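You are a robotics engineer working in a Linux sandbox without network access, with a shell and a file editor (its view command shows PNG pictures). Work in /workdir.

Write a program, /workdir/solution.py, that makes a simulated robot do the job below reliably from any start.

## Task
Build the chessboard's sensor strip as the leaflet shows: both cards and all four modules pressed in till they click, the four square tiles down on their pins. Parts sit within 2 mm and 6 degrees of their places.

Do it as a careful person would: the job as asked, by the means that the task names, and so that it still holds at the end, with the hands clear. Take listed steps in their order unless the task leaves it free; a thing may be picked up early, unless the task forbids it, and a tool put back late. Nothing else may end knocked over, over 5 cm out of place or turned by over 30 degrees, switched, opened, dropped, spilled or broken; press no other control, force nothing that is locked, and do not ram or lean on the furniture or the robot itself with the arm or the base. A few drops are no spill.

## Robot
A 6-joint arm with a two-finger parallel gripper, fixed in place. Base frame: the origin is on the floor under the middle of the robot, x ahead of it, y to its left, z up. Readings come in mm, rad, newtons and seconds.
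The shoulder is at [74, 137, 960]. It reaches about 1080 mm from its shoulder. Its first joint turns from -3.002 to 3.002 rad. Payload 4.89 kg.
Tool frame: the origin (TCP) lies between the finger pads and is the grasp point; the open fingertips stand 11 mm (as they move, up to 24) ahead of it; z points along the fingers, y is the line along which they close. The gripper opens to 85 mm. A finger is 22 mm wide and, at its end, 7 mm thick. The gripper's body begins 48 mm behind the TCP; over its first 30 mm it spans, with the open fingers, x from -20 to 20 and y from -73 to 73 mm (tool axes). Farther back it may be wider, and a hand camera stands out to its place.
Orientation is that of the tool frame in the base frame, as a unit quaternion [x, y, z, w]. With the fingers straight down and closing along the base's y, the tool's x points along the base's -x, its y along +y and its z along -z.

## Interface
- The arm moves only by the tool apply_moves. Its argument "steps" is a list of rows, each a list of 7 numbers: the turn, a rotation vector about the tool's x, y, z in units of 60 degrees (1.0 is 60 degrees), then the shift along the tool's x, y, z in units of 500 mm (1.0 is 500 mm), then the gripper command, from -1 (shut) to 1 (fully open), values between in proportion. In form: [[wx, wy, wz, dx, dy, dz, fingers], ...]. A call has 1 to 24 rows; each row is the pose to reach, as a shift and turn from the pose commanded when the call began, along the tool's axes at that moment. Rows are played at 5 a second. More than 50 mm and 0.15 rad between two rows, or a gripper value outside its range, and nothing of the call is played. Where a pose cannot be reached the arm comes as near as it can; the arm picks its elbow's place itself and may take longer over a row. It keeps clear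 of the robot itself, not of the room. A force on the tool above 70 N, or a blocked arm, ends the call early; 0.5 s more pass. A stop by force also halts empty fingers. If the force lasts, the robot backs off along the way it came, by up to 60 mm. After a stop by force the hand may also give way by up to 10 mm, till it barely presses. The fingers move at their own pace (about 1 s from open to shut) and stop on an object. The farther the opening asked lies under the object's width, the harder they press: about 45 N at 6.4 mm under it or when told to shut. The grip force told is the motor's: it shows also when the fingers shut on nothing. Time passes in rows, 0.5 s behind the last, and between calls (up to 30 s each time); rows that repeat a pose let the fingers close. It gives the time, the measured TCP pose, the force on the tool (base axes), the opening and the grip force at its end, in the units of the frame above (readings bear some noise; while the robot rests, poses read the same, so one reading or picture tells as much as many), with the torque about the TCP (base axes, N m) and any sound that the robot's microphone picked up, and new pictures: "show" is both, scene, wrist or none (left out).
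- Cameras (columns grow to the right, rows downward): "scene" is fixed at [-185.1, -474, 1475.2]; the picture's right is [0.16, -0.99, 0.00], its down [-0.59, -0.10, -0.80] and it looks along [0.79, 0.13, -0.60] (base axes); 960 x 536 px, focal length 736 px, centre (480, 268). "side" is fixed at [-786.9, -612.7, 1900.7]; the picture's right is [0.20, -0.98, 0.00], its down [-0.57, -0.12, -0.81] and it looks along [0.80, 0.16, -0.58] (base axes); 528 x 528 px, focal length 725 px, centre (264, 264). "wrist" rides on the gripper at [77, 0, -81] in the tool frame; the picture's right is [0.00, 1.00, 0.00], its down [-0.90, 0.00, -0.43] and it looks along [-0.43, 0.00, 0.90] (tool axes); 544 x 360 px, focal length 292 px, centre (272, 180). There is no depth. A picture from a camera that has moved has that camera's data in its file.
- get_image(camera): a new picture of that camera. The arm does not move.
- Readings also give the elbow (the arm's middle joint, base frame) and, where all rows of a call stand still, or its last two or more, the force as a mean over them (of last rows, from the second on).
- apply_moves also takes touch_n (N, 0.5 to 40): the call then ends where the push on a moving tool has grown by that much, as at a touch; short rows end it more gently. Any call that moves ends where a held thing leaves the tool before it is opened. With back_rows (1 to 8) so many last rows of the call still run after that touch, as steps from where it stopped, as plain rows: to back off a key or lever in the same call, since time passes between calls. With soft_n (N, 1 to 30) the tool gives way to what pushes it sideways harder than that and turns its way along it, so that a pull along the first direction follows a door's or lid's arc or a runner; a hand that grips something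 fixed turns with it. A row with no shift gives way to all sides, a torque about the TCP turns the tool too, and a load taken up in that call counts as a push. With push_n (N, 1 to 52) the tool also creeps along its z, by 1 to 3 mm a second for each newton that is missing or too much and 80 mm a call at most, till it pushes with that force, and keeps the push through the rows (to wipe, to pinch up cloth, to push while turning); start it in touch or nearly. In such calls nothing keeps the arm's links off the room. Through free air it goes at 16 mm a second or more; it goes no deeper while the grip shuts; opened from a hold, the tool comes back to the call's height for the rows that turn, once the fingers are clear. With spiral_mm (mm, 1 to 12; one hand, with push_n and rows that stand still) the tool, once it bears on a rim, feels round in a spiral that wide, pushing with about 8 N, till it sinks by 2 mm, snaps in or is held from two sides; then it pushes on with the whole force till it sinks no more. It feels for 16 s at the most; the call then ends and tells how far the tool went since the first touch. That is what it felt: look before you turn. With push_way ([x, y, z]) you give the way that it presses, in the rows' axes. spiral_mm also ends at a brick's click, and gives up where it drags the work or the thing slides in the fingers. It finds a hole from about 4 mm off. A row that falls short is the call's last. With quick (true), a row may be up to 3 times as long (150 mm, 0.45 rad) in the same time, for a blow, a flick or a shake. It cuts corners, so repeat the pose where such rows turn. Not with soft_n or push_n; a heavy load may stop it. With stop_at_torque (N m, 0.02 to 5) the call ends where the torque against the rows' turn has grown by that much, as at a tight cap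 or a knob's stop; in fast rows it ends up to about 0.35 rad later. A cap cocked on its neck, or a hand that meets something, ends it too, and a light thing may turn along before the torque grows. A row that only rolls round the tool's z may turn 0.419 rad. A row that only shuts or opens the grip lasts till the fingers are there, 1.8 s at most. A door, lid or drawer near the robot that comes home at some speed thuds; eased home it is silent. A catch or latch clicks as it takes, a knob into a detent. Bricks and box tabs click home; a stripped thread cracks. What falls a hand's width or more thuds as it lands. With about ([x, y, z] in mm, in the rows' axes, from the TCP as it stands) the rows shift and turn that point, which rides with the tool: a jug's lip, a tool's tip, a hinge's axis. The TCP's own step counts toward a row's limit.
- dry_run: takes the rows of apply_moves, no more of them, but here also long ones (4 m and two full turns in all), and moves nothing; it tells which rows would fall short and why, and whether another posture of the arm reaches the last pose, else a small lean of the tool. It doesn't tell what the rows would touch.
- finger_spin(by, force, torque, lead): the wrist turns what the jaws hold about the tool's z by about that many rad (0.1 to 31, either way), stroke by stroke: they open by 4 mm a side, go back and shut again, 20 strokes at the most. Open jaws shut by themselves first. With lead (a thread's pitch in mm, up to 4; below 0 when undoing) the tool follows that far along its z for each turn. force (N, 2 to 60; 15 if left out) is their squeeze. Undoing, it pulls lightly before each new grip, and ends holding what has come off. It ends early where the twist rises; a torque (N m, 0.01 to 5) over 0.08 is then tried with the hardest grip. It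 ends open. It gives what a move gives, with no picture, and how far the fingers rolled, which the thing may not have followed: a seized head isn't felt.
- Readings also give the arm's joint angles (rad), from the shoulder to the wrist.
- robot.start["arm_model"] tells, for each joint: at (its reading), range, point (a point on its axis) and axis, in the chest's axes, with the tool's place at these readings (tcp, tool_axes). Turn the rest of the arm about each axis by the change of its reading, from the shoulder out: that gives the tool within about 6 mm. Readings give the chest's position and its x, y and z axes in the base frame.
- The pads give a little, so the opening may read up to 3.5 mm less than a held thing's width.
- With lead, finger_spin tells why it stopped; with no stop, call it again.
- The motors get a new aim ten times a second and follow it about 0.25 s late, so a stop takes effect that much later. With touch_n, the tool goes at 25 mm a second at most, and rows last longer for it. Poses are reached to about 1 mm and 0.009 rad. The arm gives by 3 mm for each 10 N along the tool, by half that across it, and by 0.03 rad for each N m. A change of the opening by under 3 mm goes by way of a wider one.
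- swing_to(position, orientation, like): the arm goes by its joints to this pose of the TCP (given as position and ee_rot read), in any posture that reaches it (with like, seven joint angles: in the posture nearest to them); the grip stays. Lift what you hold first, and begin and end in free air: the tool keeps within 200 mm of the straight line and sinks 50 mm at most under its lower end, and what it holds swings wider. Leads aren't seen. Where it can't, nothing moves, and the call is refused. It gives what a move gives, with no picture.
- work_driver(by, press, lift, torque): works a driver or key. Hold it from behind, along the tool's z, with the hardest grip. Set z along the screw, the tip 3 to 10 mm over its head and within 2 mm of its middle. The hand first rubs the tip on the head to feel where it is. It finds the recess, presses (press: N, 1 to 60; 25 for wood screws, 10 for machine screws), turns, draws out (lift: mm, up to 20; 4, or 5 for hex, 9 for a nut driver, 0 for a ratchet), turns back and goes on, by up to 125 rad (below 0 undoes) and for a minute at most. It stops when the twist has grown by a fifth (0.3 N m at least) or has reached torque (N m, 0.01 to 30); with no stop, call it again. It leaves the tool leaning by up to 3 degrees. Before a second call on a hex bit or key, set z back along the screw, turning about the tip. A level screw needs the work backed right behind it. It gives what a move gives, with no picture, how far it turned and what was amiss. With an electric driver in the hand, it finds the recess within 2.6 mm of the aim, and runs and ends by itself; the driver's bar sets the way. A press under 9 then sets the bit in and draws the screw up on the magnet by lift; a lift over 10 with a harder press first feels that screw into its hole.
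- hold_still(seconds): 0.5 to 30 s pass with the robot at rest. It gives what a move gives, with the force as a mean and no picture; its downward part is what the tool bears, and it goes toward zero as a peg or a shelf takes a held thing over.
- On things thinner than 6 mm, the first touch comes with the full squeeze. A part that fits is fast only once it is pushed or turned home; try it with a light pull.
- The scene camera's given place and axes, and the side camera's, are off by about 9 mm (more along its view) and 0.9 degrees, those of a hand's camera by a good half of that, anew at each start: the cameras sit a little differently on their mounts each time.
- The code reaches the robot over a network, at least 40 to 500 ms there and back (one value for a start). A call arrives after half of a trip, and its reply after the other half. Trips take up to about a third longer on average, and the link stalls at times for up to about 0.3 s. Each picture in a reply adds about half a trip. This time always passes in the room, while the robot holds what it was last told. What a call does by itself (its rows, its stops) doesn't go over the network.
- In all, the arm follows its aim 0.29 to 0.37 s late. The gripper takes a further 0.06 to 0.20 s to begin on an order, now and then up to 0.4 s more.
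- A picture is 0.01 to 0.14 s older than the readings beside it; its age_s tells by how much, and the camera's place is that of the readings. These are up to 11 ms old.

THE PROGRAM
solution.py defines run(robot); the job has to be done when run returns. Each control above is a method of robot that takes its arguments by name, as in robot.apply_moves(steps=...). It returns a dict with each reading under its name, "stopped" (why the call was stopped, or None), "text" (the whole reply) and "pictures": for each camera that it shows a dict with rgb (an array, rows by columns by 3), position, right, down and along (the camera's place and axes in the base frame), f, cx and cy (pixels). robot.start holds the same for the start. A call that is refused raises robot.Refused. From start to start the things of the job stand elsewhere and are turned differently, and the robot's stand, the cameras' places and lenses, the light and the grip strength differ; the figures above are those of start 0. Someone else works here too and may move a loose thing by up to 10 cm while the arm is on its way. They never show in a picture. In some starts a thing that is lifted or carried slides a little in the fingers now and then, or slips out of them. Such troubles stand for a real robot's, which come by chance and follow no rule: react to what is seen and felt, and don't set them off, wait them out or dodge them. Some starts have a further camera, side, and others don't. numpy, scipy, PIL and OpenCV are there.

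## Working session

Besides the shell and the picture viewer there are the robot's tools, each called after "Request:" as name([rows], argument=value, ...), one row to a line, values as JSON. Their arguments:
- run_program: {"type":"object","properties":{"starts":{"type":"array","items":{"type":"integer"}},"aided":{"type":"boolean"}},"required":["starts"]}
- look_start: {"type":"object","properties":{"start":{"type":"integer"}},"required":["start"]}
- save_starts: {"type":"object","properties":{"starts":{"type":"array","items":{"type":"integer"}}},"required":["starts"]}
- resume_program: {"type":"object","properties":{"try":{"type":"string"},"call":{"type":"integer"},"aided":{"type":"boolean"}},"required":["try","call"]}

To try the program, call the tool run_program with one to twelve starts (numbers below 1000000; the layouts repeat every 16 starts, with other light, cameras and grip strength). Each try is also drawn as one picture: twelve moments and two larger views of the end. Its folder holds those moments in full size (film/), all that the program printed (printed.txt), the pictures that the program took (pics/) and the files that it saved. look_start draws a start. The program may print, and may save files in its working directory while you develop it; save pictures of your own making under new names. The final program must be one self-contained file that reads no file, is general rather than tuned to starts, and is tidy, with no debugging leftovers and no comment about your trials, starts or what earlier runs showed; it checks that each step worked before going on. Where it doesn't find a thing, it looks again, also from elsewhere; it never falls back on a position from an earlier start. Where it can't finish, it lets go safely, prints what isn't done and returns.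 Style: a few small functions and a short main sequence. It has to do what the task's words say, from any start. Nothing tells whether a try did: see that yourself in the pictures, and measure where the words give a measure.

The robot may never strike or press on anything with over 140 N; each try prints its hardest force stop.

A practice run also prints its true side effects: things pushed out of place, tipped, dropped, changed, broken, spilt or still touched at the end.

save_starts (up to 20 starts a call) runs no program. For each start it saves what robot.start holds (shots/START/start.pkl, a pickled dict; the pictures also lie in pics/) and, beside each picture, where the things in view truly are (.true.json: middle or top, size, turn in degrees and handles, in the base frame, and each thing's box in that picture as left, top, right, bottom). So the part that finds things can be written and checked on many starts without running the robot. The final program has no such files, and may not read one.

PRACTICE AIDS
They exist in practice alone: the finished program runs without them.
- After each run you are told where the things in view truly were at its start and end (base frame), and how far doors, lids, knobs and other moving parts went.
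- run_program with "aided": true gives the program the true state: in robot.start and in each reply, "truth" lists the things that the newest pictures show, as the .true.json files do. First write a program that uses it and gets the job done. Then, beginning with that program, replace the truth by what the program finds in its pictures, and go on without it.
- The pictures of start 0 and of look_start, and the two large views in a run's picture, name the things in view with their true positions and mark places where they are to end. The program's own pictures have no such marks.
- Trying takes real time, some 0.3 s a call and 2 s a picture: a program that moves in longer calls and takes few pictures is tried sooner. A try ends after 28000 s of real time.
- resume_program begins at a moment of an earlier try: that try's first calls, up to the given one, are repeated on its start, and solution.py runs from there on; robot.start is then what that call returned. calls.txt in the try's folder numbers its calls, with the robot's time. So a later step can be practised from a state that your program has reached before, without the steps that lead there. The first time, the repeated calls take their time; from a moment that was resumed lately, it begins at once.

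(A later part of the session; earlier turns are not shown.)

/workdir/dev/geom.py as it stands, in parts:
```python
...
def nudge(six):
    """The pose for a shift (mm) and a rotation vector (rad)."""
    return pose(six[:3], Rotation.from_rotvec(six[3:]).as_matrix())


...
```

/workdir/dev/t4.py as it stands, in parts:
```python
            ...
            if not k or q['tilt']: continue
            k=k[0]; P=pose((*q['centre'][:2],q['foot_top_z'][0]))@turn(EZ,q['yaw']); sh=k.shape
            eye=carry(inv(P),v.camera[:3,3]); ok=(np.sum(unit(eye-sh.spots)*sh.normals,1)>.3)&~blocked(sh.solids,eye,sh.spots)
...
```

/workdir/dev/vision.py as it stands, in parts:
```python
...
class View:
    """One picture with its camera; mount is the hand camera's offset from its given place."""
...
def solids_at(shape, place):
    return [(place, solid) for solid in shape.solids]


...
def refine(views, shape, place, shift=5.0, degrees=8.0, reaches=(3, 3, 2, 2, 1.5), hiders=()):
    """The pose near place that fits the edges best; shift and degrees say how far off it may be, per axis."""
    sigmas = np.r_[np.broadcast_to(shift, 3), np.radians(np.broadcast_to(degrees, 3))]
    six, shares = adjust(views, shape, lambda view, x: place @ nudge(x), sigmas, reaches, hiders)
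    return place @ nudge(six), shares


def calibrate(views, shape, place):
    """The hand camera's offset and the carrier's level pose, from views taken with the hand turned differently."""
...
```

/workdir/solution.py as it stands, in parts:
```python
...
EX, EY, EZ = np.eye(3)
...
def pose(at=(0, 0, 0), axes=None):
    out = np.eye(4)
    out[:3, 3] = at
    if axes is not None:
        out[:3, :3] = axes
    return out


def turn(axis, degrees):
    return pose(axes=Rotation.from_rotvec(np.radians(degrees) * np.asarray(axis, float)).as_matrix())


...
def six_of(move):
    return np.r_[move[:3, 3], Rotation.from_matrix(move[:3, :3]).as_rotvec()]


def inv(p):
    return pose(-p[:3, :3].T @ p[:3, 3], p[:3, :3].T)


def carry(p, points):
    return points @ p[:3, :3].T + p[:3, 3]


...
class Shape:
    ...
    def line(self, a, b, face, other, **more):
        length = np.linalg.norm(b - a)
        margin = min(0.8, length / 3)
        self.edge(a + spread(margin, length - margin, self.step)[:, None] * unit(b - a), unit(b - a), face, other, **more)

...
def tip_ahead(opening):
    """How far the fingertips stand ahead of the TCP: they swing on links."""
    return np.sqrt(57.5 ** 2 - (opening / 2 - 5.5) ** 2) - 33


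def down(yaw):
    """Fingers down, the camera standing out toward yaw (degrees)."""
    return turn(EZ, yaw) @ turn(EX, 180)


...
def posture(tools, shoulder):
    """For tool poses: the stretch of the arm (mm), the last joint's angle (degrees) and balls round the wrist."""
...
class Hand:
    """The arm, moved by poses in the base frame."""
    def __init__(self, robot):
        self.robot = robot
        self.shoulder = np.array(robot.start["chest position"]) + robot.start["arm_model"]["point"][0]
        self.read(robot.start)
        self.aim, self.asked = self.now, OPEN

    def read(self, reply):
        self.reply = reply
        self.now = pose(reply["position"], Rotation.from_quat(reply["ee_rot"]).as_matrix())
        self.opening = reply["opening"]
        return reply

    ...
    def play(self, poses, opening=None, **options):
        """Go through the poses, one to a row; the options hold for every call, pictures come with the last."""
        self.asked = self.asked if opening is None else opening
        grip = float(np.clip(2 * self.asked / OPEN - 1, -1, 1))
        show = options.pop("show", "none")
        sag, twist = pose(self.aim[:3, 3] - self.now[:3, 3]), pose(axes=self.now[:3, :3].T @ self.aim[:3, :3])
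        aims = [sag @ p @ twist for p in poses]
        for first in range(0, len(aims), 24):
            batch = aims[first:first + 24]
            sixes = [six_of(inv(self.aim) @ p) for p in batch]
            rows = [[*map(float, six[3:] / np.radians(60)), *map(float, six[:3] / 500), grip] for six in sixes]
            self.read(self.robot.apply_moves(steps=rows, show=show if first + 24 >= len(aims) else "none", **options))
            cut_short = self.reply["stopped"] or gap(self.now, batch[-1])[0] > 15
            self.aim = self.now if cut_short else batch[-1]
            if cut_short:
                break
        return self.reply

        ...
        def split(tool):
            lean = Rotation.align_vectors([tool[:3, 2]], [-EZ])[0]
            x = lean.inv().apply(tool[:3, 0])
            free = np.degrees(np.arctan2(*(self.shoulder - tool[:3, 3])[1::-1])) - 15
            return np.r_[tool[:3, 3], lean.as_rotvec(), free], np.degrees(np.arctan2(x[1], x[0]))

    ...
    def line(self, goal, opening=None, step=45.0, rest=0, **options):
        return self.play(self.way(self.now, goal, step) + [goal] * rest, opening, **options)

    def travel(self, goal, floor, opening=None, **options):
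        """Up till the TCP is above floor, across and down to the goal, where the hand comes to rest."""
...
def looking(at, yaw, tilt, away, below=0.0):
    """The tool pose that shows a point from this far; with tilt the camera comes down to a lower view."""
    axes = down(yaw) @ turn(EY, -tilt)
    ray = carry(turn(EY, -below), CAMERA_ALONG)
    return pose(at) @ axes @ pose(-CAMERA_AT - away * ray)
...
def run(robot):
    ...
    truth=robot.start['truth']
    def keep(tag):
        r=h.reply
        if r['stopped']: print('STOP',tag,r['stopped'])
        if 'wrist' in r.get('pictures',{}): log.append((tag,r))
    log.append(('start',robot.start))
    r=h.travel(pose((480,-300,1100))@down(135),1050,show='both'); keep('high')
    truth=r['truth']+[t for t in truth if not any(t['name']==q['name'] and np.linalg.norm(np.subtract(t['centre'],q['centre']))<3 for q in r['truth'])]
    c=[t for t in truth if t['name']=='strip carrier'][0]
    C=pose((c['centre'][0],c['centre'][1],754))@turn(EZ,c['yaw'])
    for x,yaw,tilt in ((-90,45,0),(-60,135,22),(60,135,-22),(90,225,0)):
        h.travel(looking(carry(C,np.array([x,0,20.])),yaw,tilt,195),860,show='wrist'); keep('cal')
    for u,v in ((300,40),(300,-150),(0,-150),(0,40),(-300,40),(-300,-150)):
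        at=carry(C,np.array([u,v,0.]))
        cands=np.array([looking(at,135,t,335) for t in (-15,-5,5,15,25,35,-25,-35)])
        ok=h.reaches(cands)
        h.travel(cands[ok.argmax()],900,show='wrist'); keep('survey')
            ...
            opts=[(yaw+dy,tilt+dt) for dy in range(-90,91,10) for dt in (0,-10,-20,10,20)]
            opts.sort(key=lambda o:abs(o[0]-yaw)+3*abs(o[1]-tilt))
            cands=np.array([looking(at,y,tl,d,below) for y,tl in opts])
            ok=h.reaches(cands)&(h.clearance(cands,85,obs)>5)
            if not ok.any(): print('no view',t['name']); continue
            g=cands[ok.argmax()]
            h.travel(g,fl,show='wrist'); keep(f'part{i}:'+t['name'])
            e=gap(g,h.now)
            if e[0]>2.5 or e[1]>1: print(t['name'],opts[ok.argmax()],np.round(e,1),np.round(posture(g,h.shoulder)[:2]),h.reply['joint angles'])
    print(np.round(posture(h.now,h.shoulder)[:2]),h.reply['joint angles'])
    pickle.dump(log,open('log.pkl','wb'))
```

```bash
cd /workdir; cat > dev/t_phys.py <<'EOF'
import pickle
def run(robot):
    h=Hand(robot); log=[]
    def keep(tag):
        r=h.reply
        if 'wrist' in r.get('pictures',{}): log.append((tag,r))
    def say(tag,ref=None):
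        r=h.reply
        t=r['text']; extra=[l for l in t.split('\n') if not l.startswith(('clock','position','ee_rot','contact_force','torque','opening','finger_force','joint angles','elbow','chest','truth'))]
        print(tag,'t',r['clock'],'' if ref is None else np.round(six_of(inv(ref)@h.now)*[1,1,1,57,57,57],2),'F',r['contact_force'],'T',r['torque'],'w',r['opening'],r['finger_force'],r['stopped'],[e[:250] for e in extra][:4])
    truth=robot.start['truth']
    r=h.travel(pose((480,-300,1100))@down(135),1050,show='both'); keep('high')
    truth=r['truth']+[t for t in truth if not any(t['name']==q['name'] and np.linalg.norm(np.subtract(t['centre'],q['centre']))<3 for q in r['truth'])]
    c=[t for t in truth if t['name']=='strip carrier'][0]
    C=pose((c['centre'][0],c['centre'][1],754))@turn(EZ,c['yaw'])
    vs=[]
    for x,yaw,tilt in ((-90,45,0),(-60,135,22),(60,135,-22),(90,225,0)):
        h.travel(looking(carry(C,np.array([x,0,20.])),yaw,tilt,195),860,show='wrist'); keep('cal'); vs.append(View(h.reply))
    H,C,sh=calibrate(vs,CARRIER,C); print('cal',sh,six_of(H))
    print(robot.dry_run(steps=[[0,0,0,0,0,-0.05,1],[0,0,0,2,0,-0.05,1]]))
    jobs=[(CARD,(-122.5,0)),(DARK_TILE,(-149.5,0)),(PROCESSOR,(92,22)),(BEEPER,(148,22)),(ORANGE,(90,-28)),(GREEN,(146,-28))]
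    for kind,(sx,sy) in jobs:
        ts=[t for t in truth if t['name']==kind.name and not t['tilt']]
        if not ts: continue
        t=ts[0]; print('==',kind.name)
        for attempt in range(2):
            P=pose((*t['centre'][:2],t['foot_top_z'][0]))@turn(EZ,t['yaw'])
            yaw=135+(t['yaw']-135+90)%180-90
            P=pose(P[:3,3])@turn(EZ,yaw)
            vs=[]
            for y in (yaw+(60 if yaw<135 else -60),yaw):
                h.travel(looking(np.array(t['centre'],float),y,10,165),860,show='wrist'); keep('part:'+kind.name); vs.append(View(h.reply,mount=H))
            t2=min([q for q in h.reply['truth'] if q['name']==kind.name] or [t],key=lambda q:np.linalg.norm(np.subtract(q['centre'],t['centre'])))
            if np.linalg.norm(np.subtract(t2['centre'],t['centre']))<3: break
            t=t2
        P2,sh=refine(vs,kind.shape,P,(2,2,.5),(.1,.1,.1 if kind.round else 2)); print('fit',sh,six_of(inv(P)@P2)); P=P2
        w=2*kind.half[1]
        G=pose((0,0,tip_ahead(w)+(2.0 if kind.flat else 5.0)))@down(0)
        op=min(85,w+20)
        h.line(P@pose((0,0,30))@G,op,rest=2); say('above',P@G)
        h.line(P@G,rest=2,step=10); say('at',P@G)
        h.play([h.now]*2); say('at2',P@G)
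        h.play([h.now],0,show='wrist'); say('shut',P@G); keep('shut:'+kind.name)
        S=C@pose((sx,sy,POST_TOP if kind.flat else RIM-BLADE))
        S=min((S,S@turn(EZ,180)),key=lambda s:abs(posture(s@G,h.shoulder)[1]))
        up=14 if kind.flat else 11
        h.travel(S@pose((0,0,up+22))@G,870,show='wrist'); say('hover',S@G); keep('hover:'+kind.name)
        v=View(h.reply,mount=H)
        Q,sh=refine([v],kind.shape,h.now@inv(G),(3,1,2),(2,4,.1 if kind.round else 2)); print('in hand',sh,np.round(six_of(G@inv(h.now)@Q)*[1,1,1,57,57,57],2))
        G2=inv(Q)@h.now
        C2,sh=refine([v],CARRIER,C,(3,3,.3),(.01,.01,1),hiders=solids_at(kind.shape,Q)); print('carrier',sh,np.round(six_of(inv(C)@C2)*[1,1,1,57,57,57],2))
        h.line(S@pose((0,0,up))@G,rest=2,step=10); say('low',S@G)
        h.line(S@pose((0,0,up))@G,rest=1,step=10,show='wrist'); say('low2',S@G); keep('low:'+kind.name)
        h.line(S@pose((0,0,-3))@G,step=1.5,touch_n=4,show='wrist'); say('touch',S@G); keep('touch:'+kind.name)
        for f in ((6,) if kind.flat else (6,12,20,30,40)):
            h.play([h.now]*5,push_n=f); say('push%d'%f,S@G)
        h.play([h.now],op,show='wrist'); say('open',S@G); keep('open:'+kind.name)
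        h.line(S@pose((0,0,50))@G,rest=2,step=15,show='wrist'); say('up',S@G); keep('up:'+kind.name)
        print([q for q in h.reply['truth'] if q['name'] in(kind.name,'strip carrier')])
    pickle.dump((H,C,log),open('log.pkl','wb'))
EOF
cat > dev/mk.sh <<'EOF'
#!/bin/bash
cd /workdir/dev; : > ../solution.py
for f in "$@"; do cat $f.py >> ../solution.py; printf '\n\n' >> ../solution.py; done
python - <<'P'
s=open('/workdir/solution.py').read().rstrip('\n')+'\n'
open('/workdir/solution.py','w').write(s)
P
EOF
chmod +x dev/mk.sh; dev/mk.sh geom hand things vision t_phys; python -c "import solution"
```

```text
(no output)
```

Request:
run_program(starts=[0], aided=true)

```text
start 0: the program ran to its end; ended at 281 s after 107 calls; force stops 0; side effects: none; picture: runs/008_start0/film.png
truly, at the start (base frame, mm): dark square tile middle [804.0, -411.0, 758.0], turned -49.0 degrees; light square tile middle [858.0, -51.0, 754.0], turned 46.0 degrees; dark square tile middle [613.0, -274.0, 759.0], turned 36.0 degrees; light square tile middle [651.0, -176.0, 759.0], turned -28.0 degrees; sensor card middle [507.0, -732.0, 753.0], turned 91.0 degrees; sensor card middle [473.0, -428.0, 764.0], turned -132.0 degrees; processor module middle [512.0, -265.0, 763.0], turned 15.0 degrees; beeper middle [475.0, -614.0, 763.0], turned -64.0 degrees; orange terminal block middle [484.0, -555.0, 764.0], turned 177.0 degrees; green terminal block middle [512.0, -359.0, 764.0], turned -152.0 degrees
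truly, at the end (base frame, mm): dark square tile middle [807.0, -415.0, 756.0], turned -45.0 degrees; light square tile middle [858.0, -51.0, 754.0], turned 45.0 degrees; dark square tile middle [758.0, -298.0, 798.0], turned 45.0 degrees; light square tile middle [651.0, -176.0, 759.0], turned -28.0 degrees; sensor card middle [507.0, -732.0, 753.0], turned 91.0 degrees; sensor card middle [739.0, -317.0, 781.0], turned 45.0 degrees; processor module middle [603.0, -484.0, 781.0], turned -135.0 degrees; beeper middle [563.0, -524.0, 781.0], turned -135.0 degrees; orange terminal block middle [569.0, -448.0, 782.0], turned 45.0 degrees; green terminal block middle [529.0, -487.0, 782.0], turned 45.0 degrees; strip carrier middle [652.0, -404.0, 778.0], turned -135.0 degrees; sensor kit board middle [620.0, -371.0, 750.0], turned -135.0 degrees; sensor strip leaflet middle [930.0, -539.0, 873.0], turned -133.0 degrees; yellow duster middle [358.0, -854.0, 756.0]; wash dish middle [362.0, -856.0, 753.0], turned -135.0 degrees
19, -0.19]', "joints allow a turn about the tool's z of: [1.571, -4.363]"]
low2 t 261.7 [ -0.77   0.25 -10.56  -0.04   0.09   0.16] F [0.4, -0.6, 0.6] T [0.01, -0.05, 0.0] w 16.1 44.6 None ["joints allow a turn about the tool's z of: [1.571, -4.363]"]
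touch t 264.8 [-0.48 -0.32 -2.46  0.02  0.24  0.26] F [-1.0, -0.3, 1.0] T [0.06, -0.02, -0.07] w 16.1 45.2 stopped in row 9: the force on the tool changed by as much as was asked; the commanded pose now lies on the row's line, as far along as the tool got ["joints allow a turn about the tool's z of: [1.571, -4.363]", 'heard: snap', "stopped in row 9: the force on the tool changed by as much as was asked; the commanded pose now lies on the row's line, as far along as the tool got"]
push6 t 267.0 [-0.48 -0.32 -2.46  0.02  0.24  0.26] F [-1.0, 0.3, 4.2] T [0.08, 0.05, -0.02] w 16.1 45.4 None ['mean force: [-0.69, 1.07, 5.19]', "joints allow a turn about the tool's z of: [1.571, -4.363]"]
push12 t 269.3 [-0.48 -0.32 -2.46  0.02  0.24  0.26] F [-1.2, 2.7, 10.5] T [0.14, 0.04, -0.02] w 16.1 45.4 None ['mean force: [-1.72, 2.21, 10.4]', "joints allow a turn about the tool's z of: [1.571, -4.363]"]
push20 t 271.4 [-0.48 -0.32 -2.46  0.02  0.24  0.26] F [-2.4, 4.7, 21.2] T [0.24, 0.11, -0.03] w 16.1 45.0 None ['mean force: [-3.03, 4.28, 18.96]', "joints allow a turn about the tool's z of: [1.571, -4.363]"]
push30 t 273.5 [-0.48 -0.32 -2.46 -0.04  0.09  0.26] F [-5.0, 6.4, 30.3] T [0.31, 0.18, -0.08] w 16.1 45.0 None ['mean force: [-4.53, 6.39, 28.55]', "joints allow a turn about the tool's z of: [1.571, -4.363]"]
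push40 t 275.6 [-0.48 -0.18 -2.46 -0.04  0.09  0.26] F [-5.8, 9.0, 38.7] T [0.32, 0.17, -0.07] w 16.1 45.0 None ['mean force: [-5.65, 8.5, 37.57]', "joints allow a turn about the tool's z of: [1.571, -4.363]"]
open t 278.1 [-0.41 -0.25 -2.46 -0.04  0.09  0.26] F [-0.6, 0.1, 0.2] T [-0.02, 0.02, 0.02] w 35.6 0.0 None ['mean force: [0.09, 0.22, 0.07]', "joints allow a turn about the tool's z of: [1.571, -4.363]"]
up t 280.6 [  0.09  -1.03 -32.06  -0.04   0.09  -0.2 ] F [0.4, 0.4, -0.1] T [-0.01, 0.01, 0.0] w 35.6 0.0 None ['mean force: [0.07, -0.02, 0.22]', "joints allow a turn about the tool's z of: [1.571, -4.363]"]
[{'name': 'green terminal block', 'centre': [529.0, -487.0, 782.0], 'size': [34.0, 16.0, 21.0], 'yaw': 45.0, 'tilt': 0, 'foot_top_z': [772.0, 793.0]}, {'name': 'strip carrier', 'centre': [652.0, -404.0, 778.0], 'size': [360.0, 100.0, 48.0], 'yaw': -135.0, 'tilt': 0, 'foot_top_z': [754.0, 802.0]}]
```

```bash
cd /workdir; sed -e "s/\"joints allow a turn about the tool's z of: \[[^]]*\]\",\? \?//; s/; the commanded pose now lies on the row's line, as far along as the tool got//g; s/the force on the tool changed by as much as was asked/TOUCH/g" runs/008_start0/printed.txt | cut -c1-330
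```

```text
cal [0.90525322 0.85132304 0.91310751 0.91168573] [-1.88955642e+00 -4.48185227e+00  1.20410824e+01  8.81877003e-03
 -5.01064540e-03  1.83959317e-03]
{'stopped': None, 'text': 'would fall short: row 2 (row 2: joint 3 at its end (1 is at the shoulder); short by 386.0 mm and 0.0 rad; no clear posture reaches the last pose from here)', 'would fall short': 'row 2 (row 2: joint 3 at its end (1 is at the shoulder); short by 386.0 mm and 0.0 rad; no clear posture reaches the last po
== sensor card
fit [0.66375065 0.82370029] [ 2.45806519e-01 -4.81537687e-01  9.85270701e-01 -9.76911375e-05
 -7.27237477e-05  2.73584696e-03]
above t 31.0 [  0.11   0.82 -30.39  -0.31  -0.14   0.1 ] F [0.2, 0.4, 0.3] T [0.01, 0.01, 0.0] w 40.7 0.1 None ['mean force: [0.24, 0.17, -0.39]', ]
at t 33.3 [-0.8   0.69  0.91  0.17  0.19  0.1 ] F [0.8, -0.9, 2.3] T [0.03, 0.05, -0.01] w 40.7 0.3 None ['mean force: [0.03, -0.07, 1.36]', ]
at2 t 34.8 [-0.8   0.69  0.91  0.17  0.19  0.1 ] F [0.5, -0.9, 2.3] T [0.06, -0.01, 0.04] w 40.7 0.1 None ['mean force: [0.39, 0.06, 1.88]', ]
shut t 36.7 [-0.73  0.63  2.01  0.17  0.19  0.1 ] F [0.2, 0.0, -0.2] T [0.04, -0.01, -0.02] w 19.8 44.3 None ['mean force: [-0.14, 0.21, 0.91]', ]
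hover t 44.7 [  1.23   0.44 -34.12  -0.06  -0.14  -0.2 ] F [0.6, 0.5, 0.3] T [-0.01, 0.01, 0.0] w 19.8 45.0 None ['mean force: [0.66, 0.0, -0.48]', ]
in hand [0.69456369] [0.49 0.75 2.88 0.42 0.1  0.11]
carrier [0.95908729] [ 0.25  0.17  0.03  0.   -0.    0.02]
low t 47.1 [ -0.95   0.37 -11.02  -0.06  -0.14  -0.1 ] F [-0.8, 0.7, 0.0] T [0.03, 0.0, -0.03] w 19.8 44.6 None ['mean force: [-0.06, 0.03, -0.03]', ]
low2 t 48.7 [  0.53   0.44 -10.82   0.27   0.25  -0.1 ] F [-0.3, -1.2, -0.5] T [0.0, -0.01, 0.0] w 19.8 45.1 None []
touch t 51.4 [-0.67  0.65 -3.72 -0.05  0.12 -0.1 ] F [-0.9, 0.0, 0.7] T [0.02, 0.01, 0.01] w 19.8 44.6 stopped in row 8: TOUCH ["stopped in row 8: TOUCH"]
push6 t 53.6 [-1.02  0.72 -2.62 -0.15  0.07 -0.1 ] F [-2.0, 3.9, 5.9] T [0.1, 0.06, -0.04] w 19.8 44.4 None ['mean force: [-2.46, 3.02, 5.21]', ]
push12 t 55.7 [-0.81  0.51  1.48 -0.09  0.22 -0.1 ] F [-4.1, 3.4, 9.3] T [0.06, 0.14, -0.01] w 19.8 45.1 None ['mean force: [-3.61, 3.68, 7.7]', 'heard: snap']
push20 t 57.8 [-0.81  0.51  1.58 -0.09  0.22 -0.1 ] F [-5.9, 5.5, 20.3] T [0.12, 0.25, -0.02] w 19.8 45.0 None ['mean force: [-4.75, 5.81, 18.1]', ]
push30 t 59.9 [-0.81  0.37  1.68  0.02  0.27 -0.1 ] F [-8.3, 7.0, 31.8] T [0.14, 0.32, -0.01] w 19.8 44.4 None ['mean force: [-7.19, 6.72, 28.12]', ]
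push40 t 62.0 [-0.88  0.44  1.78  0.23  0.35 -0.1 ] F [-10.1, 7.9, 40.3] T [0.13, 0.33, -0.02] w 19.8 45.0 None ['mean force: [-9.43, 7.3, 38.25]', ]
open t 64.6 [-0.88  0.3   1.58 -0.24  0.29 -0.1 ] F [0.0, -0.6, -0.2] T [0.01, -0.01, 0.01] w 40.1 0.1 None ['mean force: [-0.04, -0.07, -0.04]', ]
up t 67.1 [  0.81  -0.41 -29.82   0.08  -0.2    0.16] F [0.6, -0.2, -0.3] T [-0.02, 0.02, 0.01] w 40.1 0.1 None ['mean force: [-0.31, 0.06, 0.03]', ]
[{'name': 'sensor card', 'centre': [507.0, -732.0, 753.0], 'size': [80.0, 20.0, 20.0], 'yaw': 91.0, 'tilt': 14, 'foot_top_z': [735.0, 771.0]}, {'name': 'sensor card', 'centre': [739.0, -317.0, 781.0], 'size': [80.0, 20.0, 20.0], 'yaw': 45.0, 'tilt': 0, 'foot_top_z': [772.0, 791.0]}, {'name': 'strip carrier', 'centre': [652.0, -4
== dark square tile
fit [0.58830332 0.68395156] [-4.40753481e-01  7.21182219e-01  1.80053333e-01  4.03034151e-05
 -2.96930342e-04  5.12735178e-03]
above t 77.0 [ -0.69   0.25 -30.05   0.32  -0.27  -0.32] F [1.0, 0.5, -0.3] T [-0.02, 0.01, 0.03] w 72.8 0.0 None ['mean force: [-0.1, -0.66, -0.13]', ]
at t 79.2 [-0.14  0.67 -0.15  0.07  0.13  0.18] F [-0.3, 0.6, -0.3] T [0.03, 0.0, -0.01] w 72.8 0.0 None ['mean force: [0.28, -0.1, -0.17]', ]
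at2 t 80.8 [-0.08  0.59 -0.25  0.07  0.13  0.18] F [-0.4, 0.2, 0.2] T [0.01, -0.01, -0.01] w 72.8 0.0 None ['mean force: [0.0, -0.01, 0.03]', ]
shut t 83.3 [-0.08  0.59 -0.25  0.07  0.13  0.18] F [0.0, -0.5, 0.1] T [-0.02, 0.0, 0.04] w 52.4 44.4 None ['mean force: [-0.02, 0.11, 0.15]', ]
hover t 86.7 [ 1.860e+00 -1.640e+00 -3.677e+01 -1.100e-01 -3.000e-02 -5.000e-02] F [0.9, 0.0, 0.7] T [0.0, 0.01, 0.03] w 52.4 44.0 None ['mean force: [0.01, 0.32, -0.37]', ]
in hand [0.71833044] [-0.25  0.82 -0.03 -0.09  0.15  0.02]
carrier [0.51637788] [ 0.43  0.5   0.04 -0.   -0.   -0.02]
low t 89.2 [ -1.39   0.33 -14.37  -0.11  -0.03  -0.05] F [-0.3, -0.1, -0.3] T [0.0, 0.03, 0.0] w 52.4 44.1 None ['mean force: [0.15, -0.07, -0.47]', ]
low2 t 90.7 [ -0.4    1.04 -13.37  -0.11  -0.03  -0.05] F [-0.4, -0.1, 0.0] T [-0.03, -0.01, -0.01] w 52.4 44.7 None []
touch t 94.1 [-0.47 -0.02 -0.37  0.23  0.35 -0.05] F [-0.5, 0.3, 0.5] T [0.02, 0.01, 0.0] w 52.4 44.0 stopped in row 11: TOUCH ["stopped in row 11: TOUCH"]
push6 t 96.3 [-0.47 -0.02 -0.27  0.23  0.35 -0.05] F [-0.8, 0.6, 6.6] T [0.13, 0.09, 0.01] w 52.4 43.7 None ['mean force: [-1.0, 0.73, 5.84]', ]
open t 98.5 [-0.47 -0.02 -0.37  0.23  0.35 -0.05] F [0.2, 0.9, -0.2] T [0.01, -0.01, 0.0] w 73.4 0.0 None ['mean force: [-0.07, 0.0, 0.18]', ]
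up t 101.0 [ 5.800e-01 -1.220e+00 -4.587e+01 -2.600e-01  3.000e-02  5.000e-02] F [0.2, -0.4, 0.5] T [-0.02, -0.05, 0.0] w 73.4 0.1 None ['mean force: [-0.11, 0.48, 0.11]', ]
[{'name': 'dark square tile', 'centre': [806.0, -414.0, 756.0], 'size': [53.0, 53.0, 10.0], 'yaw': -45.0, 'tilt': 26, 'foot_top_z': [740.0, 772.0]}, {'name': 'dark square tile', 'centre': [758.0, -298.0, 798.0], 'size': [53.0, 53.0, 10.0], 'yaw': 45.0, 'tilt': 0, 'foot_top_z': [794.0, 803.0]}, {'name': 'strip carrier', 'centre':
== processor module
fit [0.80464333 0.7976594 ] [-2.67493530e-01  2.37864132e-01  5.78311663e-01 -8.87552459e-05
  3.40221727e-05  1.44531922e-03]
above t 111.0 [ 1.070e+00 -6.000e-02 -3.059e+01 -4.000e-02  3.400e-01  2.000e-02] F [-1.2, 0.3, 1.1] T [0.0, 0.01, 0.02] w 40.3 0.1 None ['mean force: [-0.04, -0.12, -0.46]', ]
at t 113.3 [ 1.45 -0.68  0.81  0.03 -0.22  0.02] F [-0.2, -0.4, 0.3] T [-0.01, 0.03, -0.01] w 40.3 0.0 None ['mean force: [-0.12, -0.18, 0.16]', ]
at2 t 114.9 [ 1.47 -0.78  0.71  0.03 -0.22  0.02] F [1.1, 0.0, -0.2] T [0.0, -0.05, 0.03] w 40.3 0.1 None ['mean force: [-0.06, -0.18, 0.18]', ]
shut t 116.8 [ 1.47 -0.78  0.71  0.03 -0.22  0.02] F [-0.2, -0.7, -0.1] T [0.01, -0.01, -0.03] w 20.0 44.3 None ['mean force: [-0.06, -0.22, 0.16]', ]
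hover t 124.2 [  0.04  -1.45 -32.76  -0.17   0.41   0.05] F [-0.4, 0.2, 0.0] T [0.03, 0.01, 0.02] w 20.0 44.2 None ['mean force: [-0.25, -0.24, -0.21]', ]
in hand [0.3953824] [ 0.23 -0.54  0.34  0.17 -1.23  0.02]
carrier [0.87199722] [ 0.09 -0.02  0.1   0.   -0.    0.  ]
low t 126.5 [ -0.32   0.88 -11.26   0.05  -0.12  -0.05] F [-0.3, 0.5, -0.8] T [0.05, -0.01, 0.0] w 20.0 44.8 None ['mean force: [-0.09, -0.02, -0.15]', ]
low2 t 128.0 [ -0.32   0.88 -11.26   0.05  -0.12  -0.05] F [0.5, -0.8, -0.7] T [0.02, 0.01, -0.03] w 20.0 44.7 None []
touch t 130.5 [ 0.11 -0.25 -5.26  0.26 -0.03 -0.05] F [-0.6, 0.9, 0.5] T [0.07, 0.03, -0.01] w 20.0 45.0 stopped in row 7: TOUCH ["stopped in row 7: TOUCH"]
push6 t 132.7 [ 0.11 -0.25 -4.86  0.05 -0.12 -0.05] F [-1.5, 3.6, 5.7] T [0.03, 0.06, 0.01] w 20.0 44.8 None ['mean force: [-1.45, 3.15, 5.31]', ]
push12 t 134.9 [ 0.46 -0.04 -3.86  0.2  -0.18 -0.1 ] F [-0.4, 5.0, 10.9] T [0.09, 0.12, -0.02] w 20.0 44.5 None ['mean force: [-1.83, 5.55, 10.07]', ]
push20 t 137.0 [ 0.88 -0.04  0.44  0.11  0.03 -0.1 ] F [-2.9, 9.6, 19.4] T [0.17, 0.13, -0.05] w 20.0 44.9 None ['mean force: [-1.43, 7.51, 14.96]', 'heard: snap']
push30 t 139.1 [ 0.95  0.03  0.54  0.   -0.01 -0.1 ] F [-4.6, 11.2, 30.2] T [0.2, 0.18, -0.02] w 20.0 44.6 None ['mean force: [-4.16, 10.48, 28.03]', ]
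push40 t 141.2 [ 0.88  0.1   0.64  0.   -0.01 -0.1 ] F [-6.5, 14.4, 39.8] T [0.27, 0.26, -0.01] w 20.0 45.0 None ['mean force: [-6.15, 12.65, 38.55]', ]
open t 143.8 [ 0.95  0.17  0.44  0.41 -0.09 -0.1 ] F [0.0, 0.3, -0.7] T [0.01, -0.02, -0.02] w 39.5 0.0 None ['mean force: [-0.3, -0.14, -0.14]', ]
up t 146.3 [ -1.58  -0.25 -30.76  -0.25   0.     0.05] F [0.0, 0.0, -0.3] T [0.02, 0.0, 0.0] w 39.5 0.1 None ['mean force: [0.15, -0.01, 0.12]', ]
[{'name': 'processor module', 'centre': [603.0, -485.0, 781.0], 'size': [46.0, 20.0, 19.0], 'yaw': -135.0, 'tilt': 0, 'foot_top_z': [772.0, 791.0]}, {'name': 'strip carrier', 'centre': [652.0, -404.0, 778.0], 'size': [360.0, 100.0, 48.0], 'yaw': -135.0, 'tilt': 0, 'foot_top_z': [754.0, 802.0]}]
== beeper
fit [0.63167807 0.62240234] [-9.71787493e-01 -4.58949344e-01  4.44586806e-02 -2.02380920e-05
 -1.13072532e-04  4.54426517e-06]
above t 157.6 [-1.040e+00 -6.600e-01 -2.891e+01  0.000e+00 -1.000e-02 -1.500e-01] F [-1.3, 0.2, -0.4] T [0.0, -0.01, 0.02] w 43.7 0.0 None ['mean force: [0.11, -0.12, -0.49]', ]
at t 159.6 [ 0.39 -1.08 -0.21  0.   -0.01 -0.15] F [-0.2, -0.8, 0.9] T [0.02, -0.04, 0.0] w 43.7 0.0 None ['mean force: [0.04, -0.02, -0.32]', ]
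at2 t 161.1 [ 0.39 -1.08 -0.31  0.   -0.01 -0.15] F [-0.1, -0.9, 0.0] T [0.0, -0.01, 0.02] w 43.7 0.1 None ['mean force: [0.15, 0.1, 0.28]', ]
shut t 163.1 [ 0.39 -1.08 -0.31  0.   -0.01 -0.15] F [1.8, -0.4, -0.1] T [0.0, -0.02, 0.02] w 23.7 44.8 None ['mean force: [0.1, -0.04, -0.01]', ]
hover t 167.4 [ -0.95  -1.25 -31.66   0.23   0.33   0.16] F [0.2, 0.0, 0.0] T [0.04, 0.0, -0.02] w 23.7 45.3 None ['mean force: [0.22, -0.22, -0.55]', ]
in hand [0.66845882] [ 1.39 -0.38 -0.2   0.17 -1.97  0.  ]
carrier [0.68691673] [ 0.01  0.23 -0.17  0.    0.    0.12]
low t 169.8 [  0.95   1.23 -10.46   0.03  -0.37   0.16] F [0.5, 0.5, -0.5] T [0.02, -0.02, 0.01] w 23.7 45.1 None ['mean force: [-0.08, 0.17, -0.08]', ]
low2 t 171.2 [ -0.04   0.52 -11.56  -0.3    0.11   0.16] F [0.0, 0.0, 0.3] T [0.0, -0.03, -0.04] w 23.7 44.9 None []
touch t 174.1 [-0.82  0.16 -4.16  0.23  0.33 -0.31] F [-1.5, -1.4, -0.6] T [-0.06, 0.04, -0.03] w 23.7 44.7 stopped in row 9: TOUCH ["stopped in row 9: TOUCH"]
push6 t 176.4 [-0.75 -0.05 -0.56  0.06  0.14 -0.31] F [-4.0, 2.5, 5.7] T [-0.09, 0.05, 0.02] w 23.7 44.6 None ['mean force: [-3.15, -0.05, 4.18]', 'heard: snap']
push12 t 178.5 [-0.75 -0.05 -0.56  0.06  0.14 -0.31] F [-6.2, 3.3, 11.5] T [0.03, 0.12, 0.04] w 23.7 45.1 None ['mean force: [-5.55, 3.09, 11.52]', ]
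push20 t 180.6 [-0.82  0.02 -0.56  0.02  0.24 -0.31] F [-5.2, 4.2, 18.4] T [0.08, 0.08, 0.03] w 23.7 44.9 None ['mean force: [-6.68, 4.48, 18.24]', ]
push30 t 182.6 [-0.75  0.09 -0.56  0.02  0.24 -0.31] F [-9.2, 7.2, 30.5] T [0.19, 0.2, -0.02] w 23.7 45.1 None ['mean force: [-8.42, 6.37, 28.24]', ]
push40 t 184.7 [-0.75  0.09 -0.56 -0.04  0.09 -0.2 ] F [-9.6, 7.8, 40.2] T [0.22, 0.26, -0.02] w 23.7 44.6 None ['mean force: [-9.46, 7.3, 38.26]', ]
open t 187.2 [-0.68  0.16 -0.56  0.21  0.07 -0.31] F [-0.2, -0.9, -0.3] T [-0.01, -0.02, -0.03] w 44.1 0.1 None ['mean force: [-0.41, 0.09, -0.03]', ]
up t 189.7 [  0.25  -1.32 -30.46   0.21   0.07   0.16] F [-0.4, -0.8, 0.2] T [0.04, -0.02, 0.01] w 44.1 0.0 None ['mean force: [-0.22, 0.27, 0.15]', ]
[{'name': 'beeper', 'centre': [563.0, -524.0, 781.0], 'size': [24.0, 24.0, 18.0], 'yaw': -135.0, 'tilt': 0, 'foot_top_z': [772.0, 790.0]}, {'name': 'strip carrier', 'centre': [652.0, -404.0, 778.0], 'size': [360.0, 100.0, 48.0], 'yaw': -135.0, 'tilt': 0, 'foot_top_z': [754.0, 802.0]}]
== orange terminal block
fit [0.66359327 0.77359316] [-9.77184920e-01  8.30964701e-01  4.87491434e-01 -2.17568124e-05
 -7.12218471e-05  1.36455898e-02]
above t 199.7 [ -0.53   0.9  -29.26   0.    -0.     0.07] F [0.0, -0.5, 0.2] T [0.04, 0.0, 0.0] w 36.0 0.1 None ['mean force: [-0.04, 0.17, -0.11]', ]
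at t 201.7 [-0.44  0.7   0.64  0.   -0.    0.07] F [-0.4, -0.5, -0.3] T [0.02, -0.02, 0.01] w 36.0 0.0 None ['mean force: [0.24, -0.09, -0.13]', ]
at2 t 203.2 [-0.44  0.7   0.54  0.   -0.    0.07] F [0.8, 0.1, -0.4] T [-0.02, 0.01, 0.01] w 36.0 0.0 None ['mean force: [0.08, -0.01, 0.14]', ]
shut t 205.1 [-0.44  0.7   0.54  0.   -0.    0.07] F [0.0, 0.5, 0.4] T [0.0, 0.03, 0.0] w 15.7 45.3 None ['mean force: [0.04, 0.13, 0.26]', ]
hover t 210.9 [  0.59   0.11 -32.24  -0.7    0.19  -0.1 ] F [0.2, 0.2, -0.3] T [0.02, 0.01, 0.0] w 15.7 44.6 None ['mean force: [0.32, -0.44, -0.16]', ]
in hand [0.79874607] [ 2.03 -0.34  1.76 -0.2  -0.7  -0.2 ]
carrier [0.62639382] [-0.18  0.66  0.07 -0.    0.    0.14]
low t 213.2 [ -0.62   0.18 -11.04  -0.1   -0.06   0.3 ] F [-0.1, -0.7, 0.9] T [-0.02, -0.01, -0.02] w 15.7 44.7 None ['mean force: [0.01, -0.26, -0.3]', ]
low2 t 214.9 [ -0.13   0.82 -11.14  -0.1   -0.06  -0.31] F [0.1, 0.2, -0.9] T [0.02, 0.04, 0.0] w 15.7 44.6 None []
touch t 217.8 [-0.98  0.11 -3.44 -0.02 -0.27 -0.1 ] F [-1.3, -1.9, -1.5] T [-0.05, 0.1, -0.04] w 15.7 45.0 stopped in row 9: TOUCH ["stopped in row 9: TOUCH"]
push6 t 220.1 [-1.19 -0.1   0.06  0.41 -0.09  0.41] F [-3.4, -3.5, 3.6] T [0.06, 0.08, -0.01] w 15.7 44.4 None ['mean force: [-3.4, -2.4, 2.27]', 'heard: snap']
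push12 t 222.2 [-1.19 -0.1   0.06  0.36  0.01  0.41] F [-5.0, -0.2, 12.3] T [0.1, 0.09, 0.04] w 15.7 44.8 None ['mean force: [-4.88, -0.77, 10.76]', ]
push20 t 224.3 [-1.19 -0.1   0.06  0.3  -0.14  0.3 ] F [-6.0, 0.6, 17.7] T [0.19, 0.11, 0.03] w 15.7 44.6 None ['mean force: [-6.11, 0.77, 18.48]', ]
push30 t 226.4 [-1.19 -0.1   0.16  0.15 -0.07  0.41] F [-8.1, 4.1, 32.0] T [0.22, 0.2, -0.01] w 15.7 45.2 None ['mean force: [-8.29, 3.2, 28.69]', ]
push40 t 228.6 [-1.12 -0.03  0.16  0.15 -0.07  0.41] F [-9.5, 6.2, 39.8] T [0.25, 0.25, -0.04] w 15.7 45.1 None ['mean force: [-9.48, 5.54, 38.42]', ]
open t 231.3 [-1.19 -0.1   0.16  0.36  0.01  0.41] F [0.4, -0.5, 0.4] T [-0.01, 0.01, 0.01] w 35.8 0.1 None ['mean force: [-0.11, 0.12, -0.02]', ]
up t 233.8 [ 1.150e+00  1.950e+00 -3.094e+01 -2.000e-02 -2.700e-01 -1.000e-01] F [-0.1, 0.7, 0.4] T [0.03, 0.02, 0.01] w 35.8 0.1 None ['mean force: [-0.07, 0.2, -0.07]', ]
[{'name': 'orange terminal block', 'centre': [569.0, -448.0, 782.0], 'size': [24.0, 16.0, 21.0], 'yaw': 45.0, 'tilt': 0, 'foot_top_z': [772.0, 793.0]}, {'name': 'strip carrier', 'centre': [652.0, -404.0, 778.0], 'size': [360.0, 100.0, 48.0], 'yaw': -135.0, 'tilt': 0, 'foot_top_z': [754.0, 802.0]}]
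== green terminal block
fit [0.62296432 0.6264715 ] [ 1.50808290e-02  1.02128106e+00  5.63110049e-01  5.33218392e-05
 -2.37943446e-04 -5.48452410e-03]
above t 244.6 [ -0.52   0.29 -29.79  -0.03   0.1    0.03] F [0.7, 0.5, -0.7] T [-0.02, 0.02, 0.03] w 35.8 0.0 None ['mean force: [-0.32, 0.05, -0.07]', ]
at t 246.7 [-0.15 -0.64 -0.48 -0.03  0.1   0.03] F [-0.8, -0.1, 0.2] T [-0.02, -0.01, 0.0] w 35.8 0.0 None ['mean force: [0.49, -0.02, -0.17]', ]
at2 t 248.1 [-0.24 -0.68 -0.58  0.08  0.12  0.03] F [-0.2, -0.5, 0.8] T [-0.02, 0.02, -0.03] w 35.8 0.0 None ['mean force: [0.26, 0.05, 0.1]', ]
shut t 250.0 [-0.15 -0.64 -0.58 -0.03  0.1   0.03] F [1.0, -0.5, -0.5] T [-0.02, 0.03, -0.02] w 16.1 45.1 None ['mean force: [0.03, 0.26, -0.13]', ]
hover t 257.9 [  0.09   1.24 -32.46  -0.43   0.43  -0.35] F [-0.1, 0.4, 0.2] T [0.03, 0.03, -0.01] w 16.1 44.8 None ['mean force: [0.34, -0.45, -0.57]', ]
in hand [0.68712207] [ 1.29 -0.41 -0.61  0.39 -1.58  0.11]
carrier [0.4745932] [-0.12  0.57  0.19  0.   -0.    0.14]
low t 260.3 [  0.37  -0.6  -10.86   0.24  -0.29   0.16] F [0.4, 0.3, 0.0] T [0.01, 0.0, -0.02] w 16.1 44.7 None ['mean force: [0.12, -0.19, -0.19]', ]
low2 t 261.7 [ -0.77   0.25 -10.56  -0.04   0.09   0.16] F [0.4, -0.6, 0.6] T [0.01, -0.05, 0.0] w 16.1 44.6 None []
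touch t 264.8 [-0.48 -0.32 -2.46  0.02  0.24  0.26] F [-1.0, -0.3, 1.0] T [0.06, -0.02, -0.07] w 16.1 45.2 stopped in row 9: TOUCH ['heard: snap', "stopped in row 9: TOUCH"]
push6 t 267.0 [-0.48 -0.32 -2.46  0.02  0.24  0.26] F [-1.0, 0.3, 4.2] T [0.08, 0.05, -0.02] w 16.1 45.4 None ['mean force: [-0.69, 1.07, 5.19]', ]
push12 t 269.3 [-0.48 -0.32 -2.46  0.02  0.24  0.26] F [-1.2, 2.7, 10.5] T [0.14, 0.04, -0.02] w 16.1 45.4 None ['mean force: [-1.72, 2.21, 10.4]', ]
push20 t 271.4 [-0.48 -0.32 -2.46  0.02  0.24  0.26] F [-2.4, 4.7, 21.2] T [0.24, 0.11, -0.03] w 16.1 45.0 None ['mean force: [-3.03, 4.28, 18.96]', ]
push30 t 273.5 [-0.48 -0.32 -2.46 -0.04  0.09  0.26] F [-5.0, 6.4, 30.3] T [0.31, 0.18, -0.08] w 16.1 45.0 None ['mean force: [-4.53, 6.39, 28.55]', ]
push40 t 275.6 [-0.48 -0.18 -2.46 -0.04  0.09  0.26] F [-5.8, 9.0, 38.7] T [0.32, 0.17, -0.07] w 16.1 45.0 None ['mean force: [-5.65, 8.5, 37.57]', ]
open t 278.1 [-0.41 -0.25 -2.46 -0.04  0.09  0.26] F [-0.6, 0.1, 0.2] T [-0.02, 0.02, 0.02] w 35.6 0.0 None ['mean force: [0.09, 0.22, 0.07]', ]
up t 280.6 [  0.09  -1.03 -32.06  -0.04   0.09  -0.2 ] F [0.4, 0.4, -0.1] T [-0.01, 0.01, 0.0] w 35.6 0.0 None ['mean force: [0.07, -0.02, 0.22]', ]
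[{'name': 'green terminal block', 'centre': [529.0, -487.0, 782.0], 'size': [34.0, 16.0, 21.0], 'yaw': 45.0, 'tilt': 0, 'foot_top_z': [772.0, 793.0]}, {'name': 'strip carrier', 'centre': [652.0, -404.0, 778.0], 'size': [360.0, 100.0, 48.0], 'yaw': -135.0, 'tilt': 0, 'foot_top_z': [754.0, 802.0]}]
```

View /workdir/runs/008_start0/film.png

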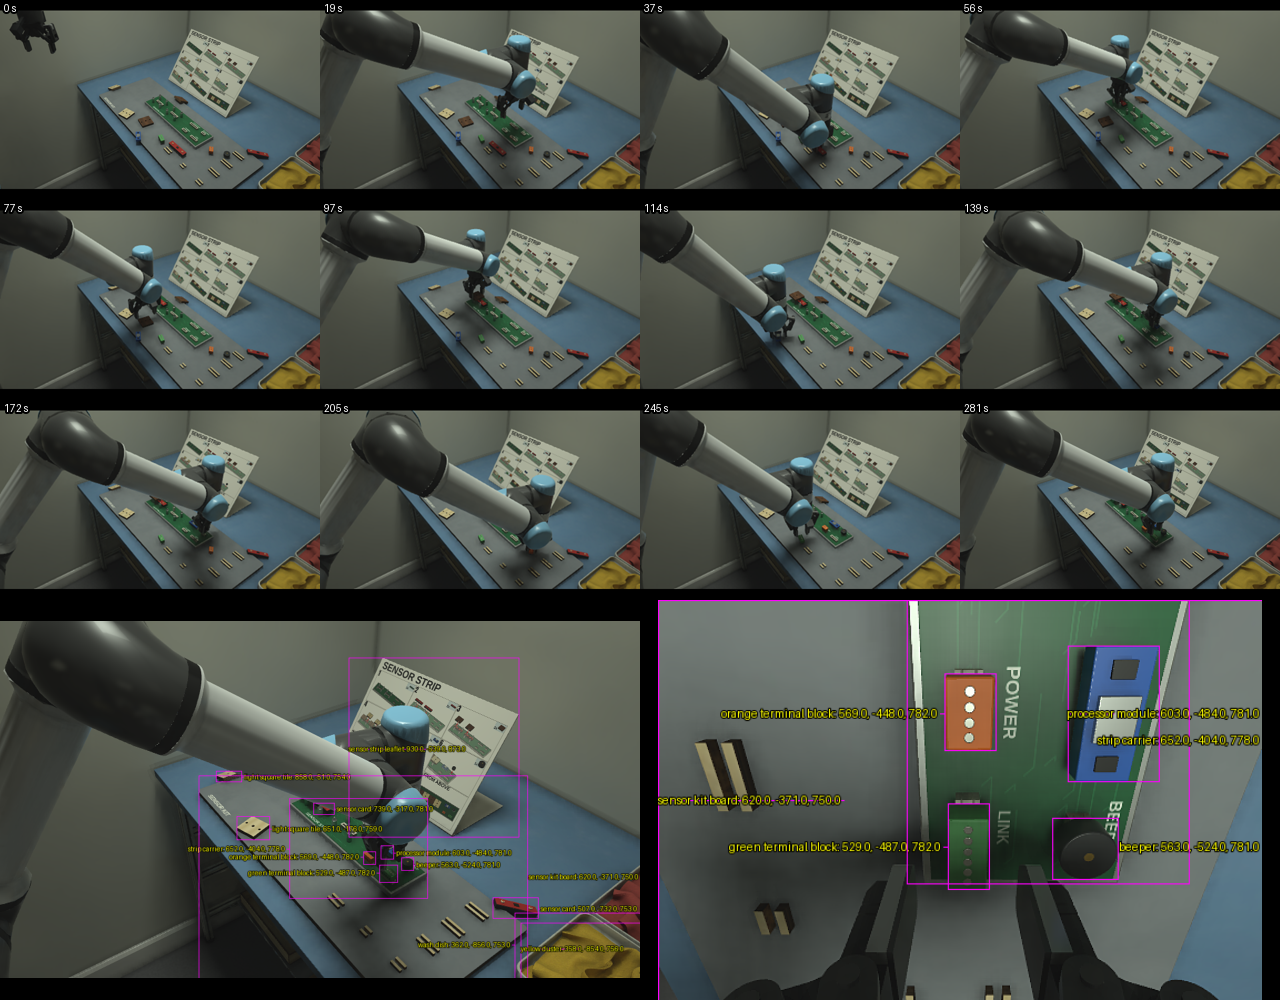

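```bash
cd /workdir; python - <<'EOF'
s=open('dev/t_phys.py').read()
a=s.index("        h.line(S@pose((0,0,up))@G,rest=2,step=10); say('low'")
b=s.index("        h.play([h.now],op,show='wrist'); say('open'")
new='''        offs={CARD:[(0,y,0,0,0,0) for y in(4,3,2.5,2,1.5,1,0)],DARK_TILE:[(x,0,0,0,0,0) for x in(4,3,2.5,2,1.5,1,0)],PROCESSOR:[(x,0,0,0,0,0) for x in(5,4,3,2.5,2,1.5,1,0)],
              BEEPER:[(0,0,0,0,0,np.radians(a)) for a in(90,60,45,35,28,22,17,12,8,4,0)],ORANGE:[(0,0,0,0,0,np.radians(a)) for a in(20,15,11,8,5,0)],GREEN:[(0,0,0,0,np.radians(a),0) for a in(15,11,8,5,0)]}[kind]
        for o in offs:
            T=S@nudge(np.array(o,float))
            h.line(pose((0,0,up+1))@T@G,rest=1,step=10)
            h.line(pose((0,0,-2))@T@G,step=1.5,touch_n=3); say('touch',S@G); hd=h.reply.get('heard')
            if not hd: h.play([h.now]*8,push_n=8); say('   push',S@G); hd=h.reply.get('heard')
            if hd or (inv(S)@h.now@inv(G))[2,3]<2: break
            h.line(pose((0,0,8))@h.now)
        h.play([h.now]*5,push_n=6 if kind.flat else 20); say('final',S@G); print(repr(hd))
'''
s=s[:a]+new+s[b:]
s=s.replace("extra=[l for l in t.split('\\n') if not l.startswith(('clock',","extra=[l for l in t.split('\\n') if not l.startswith(('joints allow','mean','stopped','clock',").replace("r['stopped'],[e","bool(r['stopped']),[e")
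s=s.replace("; say('above',P@G)","").replace("        h.play([h.now]*2); say('at2',P@G)\n","").replace("say('at',P@G)","pass").replace("say('open',S@G); ","").replace("say('up',S@G); ","")
s=s.replace("    print(robot.dry_run(steps=[[0,0,0,0,0,-0.05,1],[0,0,0,2,0,-0.05,1]]))\n","    np.set_printoptions(suppress=True,precision=2); print(robot.dry_run(steps=[[0,0,0,0,0,-0.05,1]]))\n")
s=s.replace("print([q for q in h.reply['truth'] if q['name'] in(kind.name,'strip carrier')])","print([(q['centre'],q['yaw'],q['tilt']) for q in h.reply['truth'] if q['name'] in(kind.name,'strip carrier')])")
s=s.replace("(2.0 if kind.flat else 5.0)","(2.0 if kind.flat else 8.0)")
s=s.replace("        S=min((S,S@turn","        G=inv(P)@h.now; G[1,3]=0\n        S=min((S,S@turn")
open('dev/t_phys2.py','w').write(s)
EOF
dev/mk.sh geom hand things vision t_phys2; python -c "import solution"
```

```text
(no output)
```

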